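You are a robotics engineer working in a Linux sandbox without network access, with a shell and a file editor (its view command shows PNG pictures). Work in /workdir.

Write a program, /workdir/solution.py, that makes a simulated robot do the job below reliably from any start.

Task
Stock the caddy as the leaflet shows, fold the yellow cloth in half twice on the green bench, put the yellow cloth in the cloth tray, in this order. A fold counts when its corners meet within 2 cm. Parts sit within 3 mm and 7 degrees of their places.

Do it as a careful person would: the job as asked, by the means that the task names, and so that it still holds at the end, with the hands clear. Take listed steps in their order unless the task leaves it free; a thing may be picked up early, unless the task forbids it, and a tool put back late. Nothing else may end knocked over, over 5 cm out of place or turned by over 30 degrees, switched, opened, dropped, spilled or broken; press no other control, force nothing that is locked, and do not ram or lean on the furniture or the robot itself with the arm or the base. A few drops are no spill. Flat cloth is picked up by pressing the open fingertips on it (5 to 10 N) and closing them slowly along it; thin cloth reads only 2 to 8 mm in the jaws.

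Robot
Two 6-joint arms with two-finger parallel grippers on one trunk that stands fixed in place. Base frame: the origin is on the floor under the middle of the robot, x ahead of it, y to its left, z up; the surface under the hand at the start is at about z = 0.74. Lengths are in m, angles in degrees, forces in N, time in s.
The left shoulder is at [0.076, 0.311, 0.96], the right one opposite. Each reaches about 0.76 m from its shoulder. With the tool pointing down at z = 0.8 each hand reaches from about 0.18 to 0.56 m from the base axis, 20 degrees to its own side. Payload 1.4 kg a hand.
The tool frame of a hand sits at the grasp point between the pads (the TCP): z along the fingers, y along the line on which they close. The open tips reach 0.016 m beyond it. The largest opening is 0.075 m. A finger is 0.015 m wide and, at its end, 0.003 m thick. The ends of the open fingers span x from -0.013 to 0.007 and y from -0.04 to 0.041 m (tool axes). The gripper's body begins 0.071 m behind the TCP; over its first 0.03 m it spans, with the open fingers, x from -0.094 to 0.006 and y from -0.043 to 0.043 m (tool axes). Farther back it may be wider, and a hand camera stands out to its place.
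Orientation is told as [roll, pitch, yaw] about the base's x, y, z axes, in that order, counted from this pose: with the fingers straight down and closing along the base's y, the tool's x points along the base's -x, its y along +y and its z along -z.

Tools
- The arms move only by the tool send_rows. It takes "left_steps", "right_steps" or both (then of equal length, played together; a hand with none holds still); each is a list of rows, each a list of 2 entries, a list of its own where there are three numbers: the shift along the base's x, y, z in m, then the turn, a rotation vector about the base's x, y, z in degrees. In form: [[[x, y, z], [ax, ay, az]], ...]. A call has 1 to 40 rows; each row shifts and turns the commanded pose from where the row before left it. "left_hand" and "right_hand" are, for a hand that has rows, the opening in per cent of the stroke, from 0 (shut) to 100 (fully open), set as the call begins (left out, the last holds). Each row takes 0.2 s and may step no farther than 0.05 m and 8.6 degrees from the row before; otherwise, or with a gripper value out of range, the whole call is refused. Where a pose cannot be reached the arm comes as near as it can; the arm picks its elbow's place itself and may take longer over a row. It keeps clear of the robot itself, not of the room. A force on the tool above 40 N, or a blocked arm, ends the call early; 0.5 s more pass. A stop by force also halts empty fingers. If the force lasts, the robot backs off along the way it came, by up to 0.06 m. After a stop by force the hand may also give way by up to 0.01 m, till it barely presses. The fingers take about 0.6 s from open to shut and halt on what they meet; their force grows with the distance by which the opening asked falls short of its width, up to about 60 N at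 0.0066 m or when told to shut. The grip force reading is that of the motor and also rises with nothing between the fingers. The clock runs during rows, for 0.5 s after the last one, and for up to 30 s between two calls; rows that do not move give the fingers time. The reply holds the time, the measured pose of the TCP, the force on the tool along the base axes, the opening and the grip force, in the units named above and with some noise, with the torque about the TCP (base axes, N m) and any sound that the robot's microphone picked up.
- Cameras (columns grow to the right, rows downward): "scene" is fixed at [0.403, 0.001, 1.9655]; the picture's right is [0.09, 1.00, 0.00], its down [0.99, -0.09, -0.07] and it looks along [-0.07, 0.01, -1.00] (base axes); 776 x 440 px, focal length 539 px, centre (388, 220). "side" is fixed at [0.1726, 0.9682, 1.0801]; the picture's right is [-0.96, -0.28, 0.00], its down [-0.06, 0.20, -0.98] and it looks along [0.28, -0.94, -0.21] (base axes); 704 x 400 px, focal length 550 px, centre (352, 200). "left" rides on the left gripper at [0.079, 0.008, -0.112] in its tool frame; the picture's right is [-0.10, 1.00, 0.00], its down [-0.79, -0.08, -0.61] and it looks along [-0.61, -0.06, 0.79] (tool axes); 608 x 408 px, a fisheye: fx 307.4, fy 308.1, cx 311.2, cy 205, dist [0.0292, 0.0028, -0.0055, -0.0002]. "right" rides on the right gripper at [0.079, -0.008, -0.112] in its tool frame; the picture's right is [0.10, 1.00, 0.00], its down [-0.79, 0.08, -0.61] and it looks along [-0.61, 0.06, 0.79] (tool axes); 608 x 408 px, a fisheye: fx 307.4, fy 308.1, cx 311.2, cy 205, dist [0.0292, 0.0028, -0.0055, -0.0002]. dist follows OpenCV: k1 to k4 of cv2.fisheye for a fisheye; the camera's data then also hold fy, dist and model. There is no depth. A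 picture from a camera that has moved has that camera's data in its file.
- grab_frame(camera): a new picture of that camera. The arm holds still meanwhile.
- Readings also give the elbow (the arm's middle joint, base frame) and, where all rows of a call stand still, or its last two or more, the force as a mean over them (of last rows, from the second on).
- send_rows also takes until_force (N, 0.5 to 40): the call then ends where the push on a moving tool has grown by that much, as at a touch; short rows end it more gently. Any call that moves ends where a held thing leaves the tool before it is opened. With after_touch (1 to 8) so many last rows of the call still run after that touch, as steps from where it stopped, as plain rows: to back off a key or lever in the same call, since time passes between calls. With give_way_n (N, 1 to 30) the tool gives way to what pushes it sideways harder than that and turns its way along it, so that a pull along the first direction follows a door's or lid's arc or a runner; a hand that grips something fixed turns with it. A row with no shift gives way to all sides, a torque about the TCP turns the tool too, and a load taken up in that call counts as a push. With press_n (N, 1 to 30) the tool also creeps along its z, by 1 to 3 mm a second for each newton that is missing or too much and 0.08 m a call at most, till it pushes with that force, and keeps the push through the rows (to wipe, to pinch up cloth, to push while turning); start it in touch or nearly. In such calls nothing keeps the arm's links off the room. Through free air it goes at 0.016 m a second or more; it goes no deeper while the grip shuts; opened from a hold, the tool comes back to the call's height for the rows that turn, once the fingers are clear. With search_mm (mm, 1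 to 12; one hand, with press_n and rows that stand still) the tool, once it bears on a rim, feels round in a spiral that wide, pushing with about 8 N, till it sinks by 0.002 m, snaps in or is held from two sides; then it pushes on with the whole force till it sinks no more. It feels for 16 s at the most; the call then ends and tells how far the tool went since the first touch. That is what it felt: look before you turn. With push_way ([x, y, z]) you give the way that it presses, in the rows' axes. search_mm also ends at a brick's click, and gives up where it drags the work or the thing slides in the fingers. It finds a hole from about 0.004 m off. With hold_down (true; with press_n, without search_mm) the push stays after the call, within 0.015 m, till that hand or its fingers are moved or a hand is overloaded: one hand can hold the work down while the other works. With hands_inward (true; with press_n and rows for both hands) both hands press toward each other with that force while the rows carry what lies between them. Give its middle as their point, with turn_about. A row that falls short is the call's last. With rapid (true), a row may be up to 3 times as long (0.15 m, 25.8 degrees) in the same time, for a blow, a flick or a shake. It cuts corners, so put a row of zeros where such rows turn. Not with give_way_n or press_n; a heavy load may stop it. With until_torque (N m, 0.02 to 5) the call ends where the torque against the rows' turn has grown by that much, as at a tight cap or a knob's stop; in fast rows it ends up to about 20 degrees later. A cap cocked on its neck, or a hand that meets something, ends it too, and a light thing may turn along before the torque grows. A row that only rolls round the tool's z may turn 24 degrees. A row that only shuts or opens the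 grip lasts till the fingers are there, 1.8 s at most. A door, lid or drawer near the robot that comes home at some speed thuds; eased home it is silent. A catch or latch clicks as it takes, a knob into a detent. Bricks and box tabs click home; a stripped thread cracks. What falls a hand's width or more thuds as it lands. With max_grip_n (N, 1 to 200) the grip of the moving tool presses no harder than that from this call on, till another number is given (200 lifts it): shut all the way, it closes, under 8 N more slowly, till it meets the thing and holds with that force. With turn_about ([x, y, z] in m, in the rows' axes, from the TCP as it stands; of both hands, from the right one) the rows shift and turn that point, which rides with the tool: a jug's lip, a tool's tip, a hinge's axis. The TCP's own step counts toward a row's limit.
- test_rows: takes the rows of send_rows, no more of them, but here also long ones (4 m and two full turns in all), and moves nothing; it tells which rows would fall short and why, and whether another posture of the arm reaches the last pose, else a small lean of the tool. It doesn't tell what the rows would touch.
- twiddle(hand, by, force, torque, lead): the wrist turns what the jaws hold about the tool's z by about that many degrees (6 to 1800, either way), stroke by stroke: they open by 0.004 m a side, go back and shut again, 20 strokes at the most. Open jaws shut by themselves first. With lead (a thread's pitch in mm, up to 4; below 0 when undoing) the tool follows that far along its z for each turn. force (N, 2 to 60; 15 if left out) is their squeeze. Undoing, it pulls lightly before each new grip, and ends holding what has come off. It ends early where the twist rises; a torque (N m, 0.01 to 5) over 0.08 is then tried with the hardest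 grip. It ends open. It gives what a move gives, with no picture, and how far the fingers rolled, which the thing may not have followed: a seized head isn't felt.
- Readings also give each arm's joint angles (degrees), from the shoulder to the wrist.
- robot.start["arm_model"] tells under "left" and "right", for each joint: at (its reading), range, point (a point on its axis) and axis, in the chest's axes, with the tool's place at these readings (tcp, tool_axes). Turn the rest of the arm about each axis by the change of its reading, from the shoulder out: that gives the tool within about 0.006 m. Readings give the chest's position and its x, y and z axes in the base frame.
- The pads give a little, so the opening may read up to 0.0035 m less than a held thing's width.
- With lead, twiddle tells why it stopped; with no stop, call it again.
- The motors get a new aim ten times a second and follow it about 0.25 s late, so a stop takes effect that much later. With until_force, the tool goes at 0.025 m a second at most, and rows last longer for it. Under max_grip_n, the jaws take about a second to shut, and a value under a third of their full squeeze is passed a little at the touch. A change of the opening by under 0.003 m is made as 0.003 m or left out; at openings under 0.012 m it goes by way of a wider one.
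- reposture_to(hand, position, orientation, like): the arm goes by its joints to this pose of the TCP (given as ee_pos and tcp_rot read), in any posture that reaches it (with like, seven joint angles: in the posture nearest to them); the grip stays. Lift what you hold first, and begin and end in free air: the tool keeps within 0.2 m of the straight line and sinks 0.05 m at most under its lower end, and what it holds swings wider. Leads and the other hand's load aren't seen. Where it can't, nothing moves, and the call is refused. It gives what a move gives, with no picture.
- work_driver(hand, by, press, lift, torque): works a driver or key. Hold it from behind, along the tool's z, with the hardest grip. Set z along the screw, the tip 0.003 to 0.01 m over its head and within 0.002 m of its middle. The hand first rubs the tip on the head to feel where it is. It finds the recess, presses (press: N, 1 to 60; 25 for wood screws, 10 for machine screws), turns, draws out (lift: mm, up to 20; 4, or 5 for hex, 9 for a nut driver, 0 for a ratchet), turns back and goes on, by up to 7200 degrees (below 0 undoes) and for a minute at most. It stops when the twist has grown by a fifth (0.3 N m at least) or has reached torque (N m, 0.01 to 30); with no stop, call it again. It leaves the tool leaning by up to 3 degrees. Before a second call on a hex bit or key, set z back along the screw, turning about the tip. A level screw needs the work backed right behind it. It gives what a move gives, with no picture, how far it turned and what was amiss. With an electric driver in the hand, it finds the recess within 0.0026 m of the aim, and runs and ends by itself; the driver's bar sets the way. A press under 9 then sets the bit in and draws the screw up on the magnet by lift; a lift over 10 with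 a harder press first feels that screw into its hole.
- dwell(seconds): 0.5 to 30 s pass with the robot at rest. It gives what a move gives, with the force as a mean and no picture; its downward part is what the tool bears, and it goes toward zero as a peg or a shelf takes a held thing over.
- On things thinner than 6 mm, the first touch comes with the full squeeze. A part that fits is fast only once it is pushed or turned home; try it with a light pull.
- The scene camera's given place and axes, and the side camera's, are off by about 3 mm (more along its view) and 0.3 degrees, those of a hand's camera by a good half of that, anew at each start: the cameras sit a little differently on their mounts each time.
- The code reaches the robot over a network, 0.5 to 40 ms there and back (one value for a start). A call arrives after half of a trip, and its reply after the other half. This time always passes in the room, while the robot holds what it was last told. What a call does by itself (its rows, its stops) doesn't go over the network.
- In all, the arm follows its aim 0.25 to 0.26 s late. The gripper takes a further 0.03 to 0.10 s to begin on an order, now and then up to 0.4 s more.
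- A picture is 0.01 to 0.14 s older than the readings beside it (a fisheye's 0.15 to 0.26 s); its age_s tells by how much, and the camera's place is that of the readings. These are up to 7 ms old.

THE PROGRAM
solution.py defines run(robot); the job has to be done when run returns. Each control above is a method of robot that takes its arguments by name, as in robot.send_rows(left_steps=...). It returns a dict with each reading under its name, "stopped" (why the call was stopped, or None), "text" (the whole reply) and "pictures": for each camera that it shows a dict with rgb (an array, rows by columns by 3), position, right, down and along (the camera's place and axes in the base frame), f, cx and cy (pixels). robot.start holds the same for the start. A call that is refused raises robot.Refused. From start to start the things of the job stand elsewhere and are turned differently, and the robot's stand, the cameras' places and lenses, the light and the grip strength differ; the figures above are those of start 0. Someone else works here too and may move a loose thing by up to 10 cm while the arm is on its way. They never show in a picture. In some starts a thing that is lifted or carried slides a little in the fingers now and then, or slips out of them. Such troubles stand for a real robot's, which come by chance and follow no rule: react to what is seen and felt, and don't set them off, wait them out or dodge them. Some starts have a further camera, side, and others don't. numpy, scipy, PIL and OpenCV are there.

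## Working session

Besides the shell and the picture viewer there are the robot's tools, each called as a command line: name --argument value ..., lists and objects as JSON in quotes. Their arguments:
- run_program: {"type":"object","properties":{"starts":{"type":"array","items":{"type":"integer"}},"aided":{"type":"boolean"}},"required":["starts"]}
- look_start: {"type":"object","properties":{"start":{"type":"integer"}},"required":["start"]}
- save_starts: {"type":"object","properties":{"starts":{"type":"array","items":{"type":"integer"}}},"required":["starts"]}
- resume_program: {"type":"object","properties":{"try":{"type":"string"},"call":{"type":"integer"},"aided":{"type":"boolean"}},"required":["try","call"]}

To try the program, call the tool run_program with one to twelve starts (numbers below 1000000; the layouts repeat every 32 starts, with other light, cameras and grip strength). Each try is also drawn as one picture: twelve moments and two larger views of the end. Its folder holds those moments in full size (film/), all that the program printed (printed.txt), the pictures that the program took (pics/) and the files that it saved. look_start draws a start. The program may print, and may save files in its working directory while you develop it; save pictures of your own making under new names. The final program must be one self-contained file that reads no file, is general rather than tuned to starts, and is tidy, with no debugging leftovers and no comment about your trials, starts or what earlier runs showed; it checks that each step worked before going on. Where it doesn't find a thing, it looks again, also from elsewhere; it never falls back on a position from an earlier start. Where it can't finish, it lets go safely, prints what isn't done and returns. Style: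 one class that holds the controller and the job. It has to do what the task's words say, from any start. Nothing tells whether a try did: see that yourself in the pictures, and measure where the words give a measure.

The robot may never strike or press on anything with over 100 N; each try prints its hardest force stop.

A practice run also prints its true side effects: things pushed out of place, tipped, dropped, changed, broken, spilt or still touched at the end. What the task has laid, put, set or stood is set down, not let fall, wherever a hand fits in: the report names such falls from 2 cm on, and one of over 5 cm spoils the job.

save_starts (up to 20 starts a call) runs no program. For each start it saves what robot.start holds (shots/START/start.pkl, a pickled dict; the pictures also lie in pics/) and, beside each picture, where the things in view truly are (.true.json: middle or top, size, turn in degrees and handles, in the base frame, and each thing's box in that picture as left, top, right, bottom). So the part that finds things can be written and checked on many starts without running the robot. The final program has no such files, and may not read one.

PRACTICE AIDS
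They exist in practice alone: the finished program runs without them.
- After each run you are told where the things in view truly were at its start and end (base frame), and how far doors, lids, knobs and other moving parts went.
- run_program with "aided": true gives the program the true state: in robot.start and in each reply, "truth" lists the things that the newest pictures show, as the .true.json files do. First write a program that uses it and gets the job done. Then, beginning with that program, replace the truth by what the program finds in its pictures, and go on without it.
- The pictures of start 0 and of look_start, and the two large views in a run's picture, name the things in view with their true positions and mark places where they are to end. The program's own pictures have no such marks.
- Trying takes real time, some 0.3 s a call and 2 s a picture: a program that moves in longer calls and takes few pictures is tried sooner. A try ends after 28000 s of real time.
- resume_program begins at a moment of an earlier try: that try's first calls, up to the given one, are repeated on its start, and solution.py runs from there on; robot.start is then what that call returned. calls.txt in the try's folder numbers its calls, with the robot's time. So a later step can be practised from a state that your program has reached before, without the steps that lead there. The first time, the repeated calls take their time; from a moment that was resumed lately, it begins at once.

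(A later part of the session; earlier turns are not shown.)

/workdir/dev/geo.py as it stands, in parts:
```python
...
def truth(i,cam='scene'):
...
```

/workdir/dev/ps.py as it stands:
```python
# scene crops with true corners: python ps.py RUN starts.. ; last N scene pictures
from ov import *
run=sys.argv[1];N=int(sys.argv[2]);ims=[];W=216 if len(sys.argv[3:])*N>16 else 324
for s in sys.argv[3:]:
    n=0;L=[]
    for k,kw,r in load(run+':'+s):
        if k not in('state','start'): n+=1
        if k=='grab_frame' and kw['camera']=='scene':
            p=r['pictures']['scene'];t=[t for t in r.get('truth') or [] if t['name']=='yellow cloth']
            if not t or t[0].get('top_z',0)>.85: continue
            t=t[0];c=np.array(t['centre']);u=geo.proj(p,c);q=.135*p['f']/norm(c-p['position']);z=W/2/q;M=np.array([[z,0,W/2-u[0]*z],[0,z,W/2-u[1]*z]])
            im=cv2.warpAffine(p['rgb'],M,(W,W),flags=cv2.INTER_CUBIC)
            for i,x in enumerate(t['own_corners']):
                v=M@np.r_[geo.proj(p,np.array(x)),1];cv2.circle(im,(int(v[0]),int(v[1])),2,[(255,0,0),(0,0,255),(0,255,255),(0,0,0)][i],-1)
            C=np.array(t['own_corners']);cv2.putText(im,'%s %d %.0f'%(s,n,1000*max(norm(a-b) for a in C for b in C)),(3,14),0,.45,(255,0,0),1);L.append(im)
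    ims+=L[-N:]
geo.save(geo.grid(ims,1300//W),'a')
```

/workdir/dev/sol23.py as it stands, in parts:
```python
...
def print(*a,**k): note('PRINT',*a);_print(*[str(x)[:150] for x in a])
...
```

View /workdir/v/a.png

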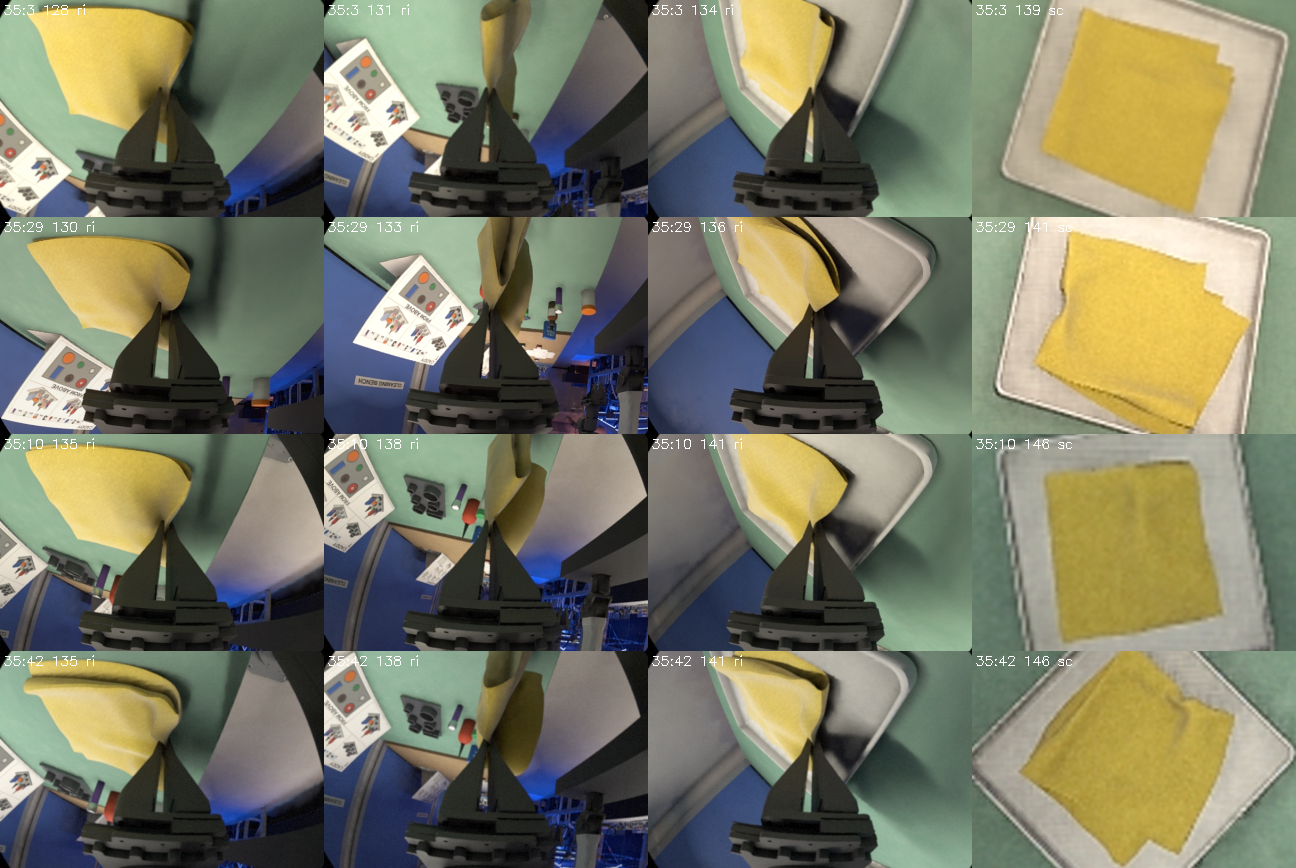

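```bash
cd /workdir/dev; ls ../runs | cut -d_ -f1 | uniq | tail -8 | tr '\n' ' '; for d in ../runs/028_* ../runs/029_* ../runs/030_* ../runs/032_* ../runs/033_*; do r=$(grep -hE "S (FOLD2|TRAY)" $d/log.txt 2>/dev/null | grep -v PRINT| sed 's/\[\[.*\]\]//;s/ *S //;s/top 0\.//' | tr '\n' ';'); r2=$(grep -hE "S (FOLD2|TRAY)" $d/log.txt | sed 's/\[\[.*\]\]//;s/.*S //;s/top 0\.//' | tr '\n' ';'); [ -n "$r2" ] && echo "$(basename $d) $r2 $(grep -h '^VAR' $d/log.txt | cut -c1-60)"; done; sed -n '/def plan_stowing/,$p' e_cloth_30.txt | head -90
```

```text
027 028 029 030 032 033 034 035 029_start10 FOLD2  117 769;TRAY  117 772; VAR {'ways': ((-1,), (-1,)), 'drag': (0.02, 0.03), 'at': (0.
029_start19 FOLD2  31 768;TRAY  34 767; VAR {'ways': ((-1,), (-1,))}
029_start26 FOLD2  33 769;TRAY  42 764; VAR {'ways': ((-1,), (-1,)), 'roll': (25, 25), 'at': (0.074,
029_start29 FOLD2  44 761;TRAY  44 764; VAR {'ways': ((-1,), (-1,)), 'roll': (25, 25)}
029_start3 FOLD2  73 769;TRAY  73 772; VAR {'ways': ((-1,), (-1,)), 'w': (0.045, 0.055, 0.032), 'de
029_start35 FOLD2  60 777;TRAY  66 77; VAR {'ways': ((-1,), (-1,)), 'drag': (0.02, 0.03)}
029_start39 FOLD2  104 768;TRAY  104 775; VAR {'ways': ((-1,), (-1,)), 'drag': (0.02, 0.03), 'at': (0.
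029_start7 FOLD2  46 774;TRAY  39 779; VAR {'ways': ((-1,), (-1,)), 'at': (0.074,)}
030_start19 FOLD2  29 766;TRAY  36 769; VAR {'holds': ((90, 0.012, 0.05),)}
030_start26 FOLD2  13 759;TRAY  12 768; VAR {'firm': (200, 15, 200), 'g': (25, 15, 25)}
030_start29 FOLD2  16 761;TRAY  26 772; VAR {'firm': (200, 15, 200), 'g': (25, 15, 25), 'holds': ((9
030_start42 FOLD2  16 761;TRAY  22 772; VAR {'firm': (200, 15, 200), 'g': (25, 15, 25), 'holds': ((9
030_start7 FOLD2  13 76;TRAY  21 769; VAR {}
032_start106 FOLD2  194 781;TRAY  156 792; VAR {'pull': (6, 6), 'f': (12, 12, 10), 'deep': 0.025}
032_start131 FOLD2  171 779;TRAY  142 803; VAR {'pull': (6, 6), 'f': (12, 12, 10), 'w': (0.046, 0.046, 
032_start138 FOLD2  23 764;TRAY  158 797; VAR {'steps': ((0.014,), (0.017,), ()), 'relief': (0.25, 0.2
032_start163 FOLD2  86 774;TRAY  62 792; VAR {'steps': ((0.014,), (0.017,), ()), 'relief': (0.25, 0.2
032_start42 FOLD2  9 763;TRAY  44 767; VAR {'g': (5, 5, 25), 'w': (0.046, 0.046, 0.034), 'deep': 0.
032_start67 FOLD2  8 76;TRAY  55 767; VAR {'g': (5, 5, 25)}
032_start74 FOLD2  160 781;TRAY  120 784; VAR {'g': (5, 5, 25), 'deep': 0.025}
032_start99 FOLD2  24 767;TRAY  66 771; VAR {'pull': (6, 6), 'f': (12, 12, 10)}
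033_start10 FOLD2  26 753; VAR {}
033_start106 FOLD2  20 76;TRAY  20 76; VAR {'diag': True, 'deep': 0.028}
033_start29 FOLD2  130 78;TRAY  126 782; VAR {'deep': 0.012}
033_start3 FOLD2  20 764;TRAY  20 764; VAR {}
033_start35 FOLD2  53 774;TRAY  173 794; VAR {'deep': 0.012}
033_start39 FOLD2  52 769; VAR {'diag': True, 'deep': 0.028}
033_start42 FOLD2  15 768;TRAY  15 768; VAR {'deep': 0.012}
033_start61 FOLD2  19 762;TRAY  42 782; VAR {'deep': 0.03, 'scoop': (62, 55)}
033_start67 FOLD2  45 776; VAR {'deep': 0.03, 'scoop': (62, 55)}
033_start7 FOLD2  12 762; VAR {}
033_start74 FOLD2  33 767;TRAY  33 767; VAR {'deep': 0.03, 'scoop': (62, 55)}
033_start99 FOLD2  16 759; VAR {'diag': True, 'deep': 0.028}
    def plan_stowing(self, start, half):
        obstacles, options, best = self.obstacles(), [], Bag(strain=np.inf)
        for (angle, at, deep), quarter, askew, approach in itertools.product(P["holds"], range(4), (0, -12, 12), (0.1, 0.2, 0.3)):
            hold = np.array([self.closed_end * max(half[0] - at, 0), deep - half[1], 0])
            end = self.frame("tray") @ pose(rotation=rot_z(quarter * np.pi / 2 + askew * DEG))
            path, length, turning = self.towing(start, end @ pose(0.008 * unit(hold)), hold, approach)
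            options.append((turning ** 2 + length / 0.15 + (askew / 10) ** 2 + 0.1 / approach, hold, path, self.closed_end * angle * DEG, (angle, quarter, askew, approach, round(turning / DEG))))
        for effort, hold, path, angle, info in sorted(options, key=lambda option: option[0]):
            for heading, tilt in itertools.product((0, np.pi), (0, 10, 20, 30, 40)):
                grasp, strain = self.fingertips((0, 0, 0), angle + heading, tilt * DEG), effort + (tilt / 35) ** 2
                if strain < best.strain:
                    strain += self.course_strain("right", [start @ pose(hold) @ grasp], obstacles)
                if strain < best.strain:
                    strain += self.course_strain("right", [frame @ grasp for frame in path[:0:-3]], obstacles)
                if strain < best.strain:
                    best = Bag(strain=strain, grasp=grasp, hold=hold, angle=angle, path=path, info=(*info, round(heading), tilt))
        if best.strain == np.inf:
            raise RuntimeError("there is no way to the tray")
        self.say("PLAN3 %.1f" % best.strain, best.info)
        return best

    def stow_cloth(self):
        """Tows the folded cloth by its last fold over the tray's rim."""
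        def goals():
            frame, now = self.cloth_frame(self.corners())
            return {"right": frame @ pose(plan.hold * np.r_[now / half, 0], turn(P["lean"] * DEG * heading_vector(plan.angle))) @ plan.grasp}

        start, half = self.cloth_frame(self.survey_cloth())
        self.cl("FOLD2")
        plan = self.plan_stowing(start, half)
        self.pinch(goals)
        tools = [frame @ plan.grasp for frame in plan.path]
        self.carry({"right": tools[:7]}, pace=0.015)
        self.cl("turned", "right")
        self.carry({"right": tools[7:15]}, pace=0.015)
        self.cl("over", "right")
        self.carry({"right": tools[15:]}, pace=0.015)
        self.cl("laid", "right")
        self.grip({"right": 0.03}, rows=3)
        self.rise(["right"], 0.06)
```

```bash
cd /workdir/dev; for s in 26 29 42 7 19; do echo == $s; sed -n '/S FOLD2/,$p' ../runs/030_start$s/log.txt | grep -E "S (FOLD2|TRAY|pinched|turned|over|laid)|TEXT|PLAN3|PINCH|CLOTH (turned|over|laid|TRAY)" | sed 's/, /,/g' | cut -c1-130; done; sed -n '/def towing/,/def plan_stowing/p' e_cloth_30.txt; python ps.py 30 2 26 29 42 7 19
```

```text
== 26
PRINT   S FOLD2 [[0,3,-1],[-2,4,1],[-3,-1,2],[5,-6,-3]] 13 top 0.759
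[92 197] PLAN3 9.3 (45,0,0,0.2,111,0,0)
[103 214] PINCH right soft 3.6 firm 3.0 [-1.8 -1.1 13.7]
  S pinched [[-1,4,-1],[-1,4,1],[-1,-2,2],[4,-5,-3]] 11 top 0.759
[106 218] CLOTH turned [[396,-112,743],[396,-112,745],[391,-113,746],[389,-119,741]] top 0.807
  S turned [[-1,3,-1],[-1,3,1],[-2,-2,2],[4,-5,-3]] 11 top 0.807
[109 222] CLOTH over [[332,-280,774],[334,-280,776],[332,-283,777],[324,-286,769]] top 0.806
  S over [[0,3,0],[2,3,2],[2,0,3],[-4,-6,-5]] 14 top 0.806
[111 224] CLOTH laid [[346,-350,747],[346,-349,749],[347,-354,751],[343,-360,745]] top 0.77
  S laid [[1,3,-1],[1,4,1],[1,-1,3],[-3,-7,-3]] 12 top 0.77
[115 231] CLOTH TRAY [[345,-350,747],[346,-349,749],[346,-354,751],[343,-360,745]] top 0.768
PRINT   S TRAY [[0,3,-1],[1,4,1],[1,-1,3],[-3,-7,-3]] 12 top 0.768
== 29
PRINT   S FOLD2 [[3,8,-2],[0,5,1],[-5,-5,3],[2,-8,-2]] 16 top 0.761
[84 169] PLAN3 10.1 (90,3,0,0.1,120,0,10)
[95 185] PINCH right soft 3.2 firm 2.8 [-0.4 -0.9 14.8]
  S pinched [[2,8,-2],[1,6,1],[-3,-5,3],[0,-8,-2]] 16 top 0.761
[98 189] CLOTH turned [[502,-12,741],[502,-13,745],[490,-17,746],[489,-21,741]] top 0.787
  S turned [[2,7,-2],[2,6,2],[-3,-5,3],[-1,-8,-2]] 16 top 0.787
[101 193] CLOTH over [[573,-239,778],[581,-245,768],[570,-248,774],[559,-247,776]] top 0.807
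  S over [[-3,5,4],[6,8,-6],[2,-2,0],[-5,-11,2]] 23 top 0.807
[103 196] CLOTH laid [[587,-304,746],[591,-320,750],[578,-318,751],[571,-304,745]] top 0.769
  S laid [[-5,7,-2],[11,6,2],[5,-6,3],[-11,-8,-3]] 26 top 0.769
[107 203] CLOTH TRAY [[586,-307,746],[590,-323,750],[577,-321,751],[570,-307,745]] top 0.772
PRINT   S TRAY [[-5,7,-2],[11,6,2],[5,-6,3],[-11,-8,-3]] 26 top 0.772
== 42
PRINT   S FOLD2 [[-1,4,-2],[4,4,2],[-1,2,2],[-2,-10,-2]] 16 top 0.761
[90 197] PLAN3 9.0 (90,3,0,0.1,98,0,30)
[101 213] PINCH right soft 11.1 firm 6.8 [-3.  -0.5 13.5]
  S pinched [[-1,3,-2],[5,5,2],[-1,1,2],[-2,-10,-2]] 17 top 0.773
[104 218] CLOTH turned [[496,-33,743],[501,-36,745],[494,-34,746],[486,-40,741]] top 0.783
  S turned [[-1,3,-1],[5,5,1],[-1,1,2],[-3,-9,-3]] 16 top 0.783
[107 222] CLOTH over [[600,-250,741],[609,-259,745],[605,-257,745],[587,-254,741]] top 0.815
  S over [[-4,3,-2],[8,5,2],[4,3,2],[-8,-11,-2]] 23 top 0.815
[109 225] CLOTH laid [[636,-354,747],[640,-366,749],[638,-361,750],[624,-350,745]] top 0.78
  S laid [[-4,2,-1],[9,5,1],[4,3,2],[-9,-10,-3]] 23 top 0.78
[113 237] CLOTH TRAY [[636,-353,747],[640,-365,749],[638,-360,750],[624,-350,745]] top 0.772
PRINT   S TRAY [[-4,2,-1],[9,4,1],[3,3,2],[-8,-10,-3]] 22 top 0.772
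== 7
PRINT   S FOLD2 [[5,4,-2],[-3,4,0],[-5,0,3],[3,-8,-2]] 13 top 0.76
[84 165] PLAN3 9.6 (45,0,0,0.2,116,0,0)
[95 181] PINCH right soft 3.9 firm 3.2 [-1.3 -1.1 14.7]
  S pinched [[4,4,-2],[-3,4,0],[-4,0,3],[2,-8,-2]] 13 top 0.763
[98 186] CLOTH turned [[371,-76,741],[370,-73,743],[365,-74,746],[360,-78,741]] top 0.811
  S turned [[2,4,-2],[-1,4,0],[-2,-1,3],[0,-7,-2]] 11 top 0.811
[101 190] CLOTH over [[337,-222,763],[337,-221,766],[337,-225,766],[317,-228,746]] top 0.81
  S over [[5,3,3],[4,4,6],[5,0,6],[-14,-7,-14]] 29 top 0.81
[103 192] CLOTH laid [[366,-264,745],[365,-264,747],[367,-268,751],[354,-281,746]] top 0.774
  S laid [[4,5,-2],[3,5,0],[4,1,4],[-11,-10,-1]] 21 top 0.774
[107 202] CLOTH TRAY [[365,-264,745],[364,-264,747],[366,-268,751],[353,-281,746]] top 0.769
PRINT   S TRAY [[4,5,-2],[3,5,0],[4,1,4],[-11,-10,-1]] 21 top 0.769
== 19
PRINT   S FOLD2 [[-13,5,-2],[15,7,2],[6,-4,2],[-8,-7,-3]] 29 top 0.766
[91 202] PLAN3 8.2 (90,3,-12,0.2,81,0,20)
[102 218] PINCH right soft 7.7 firm 7.7 [-0.9 -0.6 18.2]
  S pinched [[-13,4,-2],[15,7,2],[8,-4,2],[-9,-7,-3]] 29 top 0.766
[105 222] CLOTH turned [[465,-40,742],[478,-65,746],[465,-62,746],[456,-48,741]] top 0.807
  S turned [[-13,4,-2],[15,7,2],[7,-4,2],[-9,-7,-3]] 28 top 0.807
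[108 226] CLOTH over [[477,-185,770],[502,-197,763],[493,-199,761],[467,-188,756]] top 0.806
  S over [[-11,1,8],[16,7,0],[11,0,-2],[-17,-8,-6]] 37 top 0.806
[110 229] CLOTH laid [[498,-235,746],[527,-243,750],[519,-250,751],[490,-245,745]] top 0.775
  S laid [[-13,3,-2],[17,8,2],[12,-2,3],[-16,-9,-3]] 37 top 0.775
[114 241] CLOTH TRAY [[497,-234,746],[526,-242,750],[518,-248,751],[490,-244,745]] top 0.769
PRINT   S TRAY [[-13,3,-2],[17,7,2],[12,-1,3],[-15,-9,-3]] 36 top 0.769
    def towing(self, start, end, hold, approach):
        """Poses of the point hold, given in the cloth's frame, by which it tows the cloth from start to end."""
        ahead, tray = unit(hold), inv(self.frame("tray"))
        first, last = (apply(frame, -0.025 * ahead) for frame in (start, end))
        knots = np.array([first, first + 0.015 * start[:3, :3] @ ahead, last - approach * end[:3, :3] @ ahead, last])
        t = np.linspace(0, 1, 200)[:, None] ** 2
        track = np.c_[(1 - t) ** 3, 3 * t * (1 - t) ** 2, 3 * t ** 2 * (1 - t), t ** 3] @ knots
        headings = np.unwrap(bearing((np.c_[(1 - t) ** 2, 2 * t * (1 - t), t ** 2] @ np.diff(knots, axis=0)).T))
        places = track + (norm(hold) + 0.025) * np.c_[np.cos(headings), np.sin(headings), 0 * headings]
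        gone = np.r_[0, np.cumsum(norm(np.diff(places, axis=0), axis=1))]
        outside = np.maximum(abs(apply(tray, places)[:, :2]).max(1) - TRAY.half[0], 0)
        heights = np.minimum(np.interp(outside, (0.06, 0.12), (P["high"], 0.015)), 0.012 + 1.2 * (gone[-1] - gone))
        picks = np.searchsorted(gone, np.linspace(0, gone[-1] - 1e-6, 19))
        return [pose(places[k] + heights[k] * UP, rot_z(headings[k] - bearing(ahead))) for k in picks], gone[-1], abs(np.diff(headings)).sum()

    def plan_stowing(self, start, half):
```

View /workdir/v/a.png

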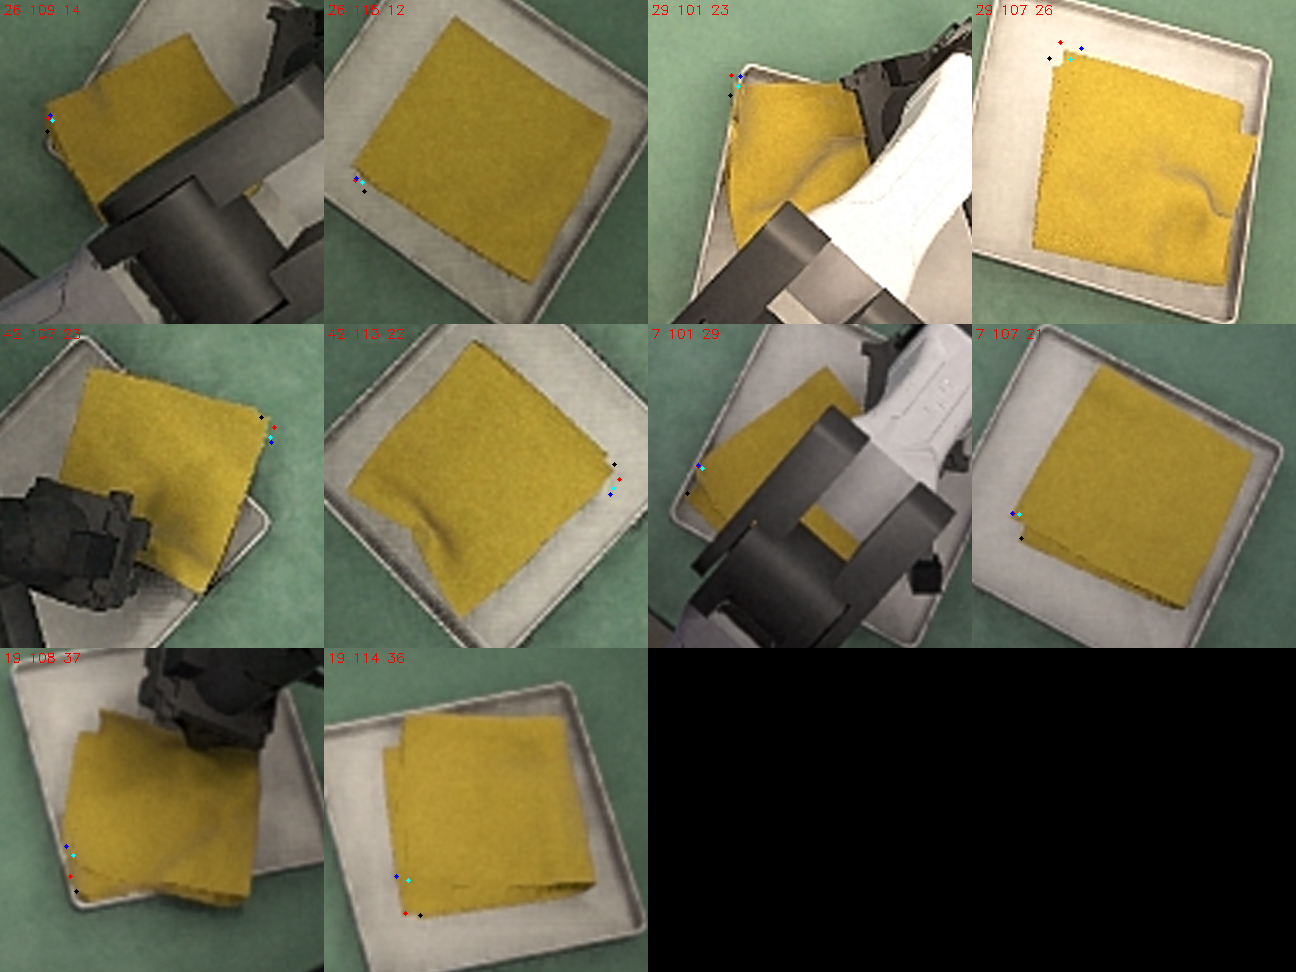

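```bash
cd /workdir/dev; python - <<'F'
import geo,numpy as np
o=[]
for i in range(32):
    T=geo.truth(i);t=T['cloth tray'];m=np.array(t.get('centre',t.get('top'))[:2]);b=T['green bench'];b=np.array(b.get('top',b.get('centre'))[:2]);y=(t['yaw']+45)%90-45
    s=''
    for d in (y-90,y-90-90*np.sign(y)):
        L=m-.22*np.array([np.cos(np.radians(d)),np.sin(np.radians(d))]);s+=' d%4d L(%3d,%4d) edge%4d r%3d'%(d,*L*1000,1000*(L[0]-.074*(abs(np.cos(np.radians(d)))+abs(np.sin(np.radians(d))))-b[0]+.395),1000*np.hypot(L[0]-.06,L[1]+.3))
    o.append((y,'%2d (%3d,%4d) yaw %3d e%d'%(i,*m*1000,y,b[0]*1000-395)+(s if abs(y)>20 else s[:len(s)//2])))
for _,l in sorted(o): print(l)
F
```

```text
16 (576,-543) yaw -39 e235 d-129 L(714,-372) edge 375 r658 d -39 L(405,-404) edge  65 r360
 0 (423,-430) yaw -37 e185 d-127 L(555,-254) edge 266 r497 d -37 L(247,-297) edge -41 r187
28 (470,-455) yaw -36 e235 d-126 L(599,-277) edge 260 r539 d -36 L(292,-325) edge -46 r233
 6 (411,-487) yaw -26 e235 d-116 L(507,-289) edge 173 r447 d -26 L(213,-390) edge-120 r178
21 (565,-318) yaw -23 e335 d-113 L(650,-115) edge 218 r619 d -23 L(362,-232) edge -69 r310
22 (439,-457) yaw -20 e235 d-110 L(514,-250) edge 184 r456
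13 (372,-493) yaw -16 e185 d-106 L(432,-281) edge 156 r373
19 (532,-316) yaw -15 e335 d-105 L(588,-103) edge 163 r564
23 (476,-460) yaw -13 e285 d-103 L(525,-245) edge 151 r468
30 (562,-362) yaw -11 e235 d-101 L(603,-146) edge 282 r565
 9 (376,-277) yaw  -8 e235 d -98 L(406, -59) edge  88 r422
12 (413,-336) yaw  -6 e235 d -96 L(435,-117) edge 119 r418
26 (424,-403) yaw   3 e235 d -87 L(412,-183) edge  99 r371
 1 (546,-315) yaw   5 e235 d -85 L(526, -95) edge 211 r509
17 (473,-380) yaw   5 e235 d -85 L(453,-160) edge 138 r417
10 (573,-418) yaw   7 e335 d -83 L(546,-199) edge 128 r496
11 (447,-349) yaw   7 e185 d -83 L(420,-130) edge 152 r398
14 (527,-392) yaw   7 e235 d -83 L(500,-173) edge 182 r457
 7 (421,-315) yaw  11 e235 d -79 L(379, -99) edge  57 r377
 3 (537,-242) yaw  12 e285 d -78 L(491, -26) edge 118 r510
24 (460,-293) yaw  14 e285 d -76 L(406, -79) edge  32 r410
25 (377,-269) yaw  14 e185 d -76 L(323, -55) edge  49 r359
 8 (405,-456) yaw  15 e185 d -75 L(348,-243) edge  72 r293
18 (452,-315) yaw  16 e235 d -74 L(391,-103) edge  64 r385
 4 (521,-318) yaw  17 e185 d -73 L(456,-107) edge 179 r440
 5 (562,-510) yaw  21 e285 d -69 L(483,-304) edge 102 r423 d-159 L(767,-431) edge 386 r719
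29 (536,-376) yaw  21 e235 d -69 L(457,-170) edge 126 r417 d-159 L(741,-297) edge 410 r681
 2 (417,-247) yaw  23 e235 d -67 L(331, -44) edge   0 r372 d-157 L(619,-161) edge 287 r576
31 (358,-251) yaw  27 e185 d -63 L(258, -54) edge -26 r315 d-153 L(554,-151) edge 269 r515
27 (423,-488) yaw  33 e185 d -57 L(303,-303) edge  15 r243 d-147 L(607,-368) edge 320 r551
20 (527,-369) yaw  36 e285 d -54 L(397,-191) edge   9 r354 d-144 L(704,-239) edge 316 r647
15 (568,-429) yaw  38 e235 d -52 L(432,-255) edge  93 r375 d-142 L(741,-293) edge 402 r681
```

```bash
cd /workdir; ls; ls src dev; wc -l src/*.py; cat src/build.sh
```

```text
__pycache__
dev
pics
runs
shots
solution.py
src
start0
v
dev:
V0.pkl
V1.pkl
aim.py
akin.py
an7.pkl
an7.py
an7b.py
armarm.py
armfit.py
armfit2.py
ba.py
bz.py
chev.py
col.py
cv.py
dbg.py
e1.py
e2.py
e3.py
e_cloth_21.txt
e_cloth_23.txt
e_cloth_28.txt
e_cloth_30.txt
e_cloth_33.txt
e_cloth_34.txt
e_cloth_flip.txt
e_cloth_mid.txt
e_cloth_old.txt
e_cloth_z.txt
expbase.py
fake.py
geo.py
kin.py
lay.py
lay2.py
main.py
mk.py
mk21.py
models0.py
mont.py
ov.py
ovm.py
ps.py
pv.py
queue.txt
r1.py
rect.py
show.py
sm.sh
snap23.py
snaps
sol23.py
t1.py
t1.sh
t1_flip.txt
t2.py
t3.sh
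t4.py
t_cl.py
t_cplan.py
t_det.py
t_far.py
t_map.py
t_plan.py
tab.py
tab1.py
tones.pkl
tones.py
tones2.py
tones3.py
v_.py
var.py
vis0.py
x1.py
x2.py
x3.py
x4.py
x5.py
yawchk.py

src:
a_geometry.py
b_vision.py
build.sh
c_core.py
d_caddy.py
e_cloth.py
  407 src/a_geometry.py
  315 src/b_vision.py
  352 src/c_core.py
  275 src/d_caddy.py
  422 src/e_cloth.py
 1771 total
#!/bin/bash
cd /workdir/src; cat a_*.py b_*.py $(ls c_*.py d_*.py e_*.py f_*.py 2>/dev/null) > ../dev/main.py
cat ../dev/main.py $(for f in "$@"; do echo ../dev/$f; done) > ../solution.py
```

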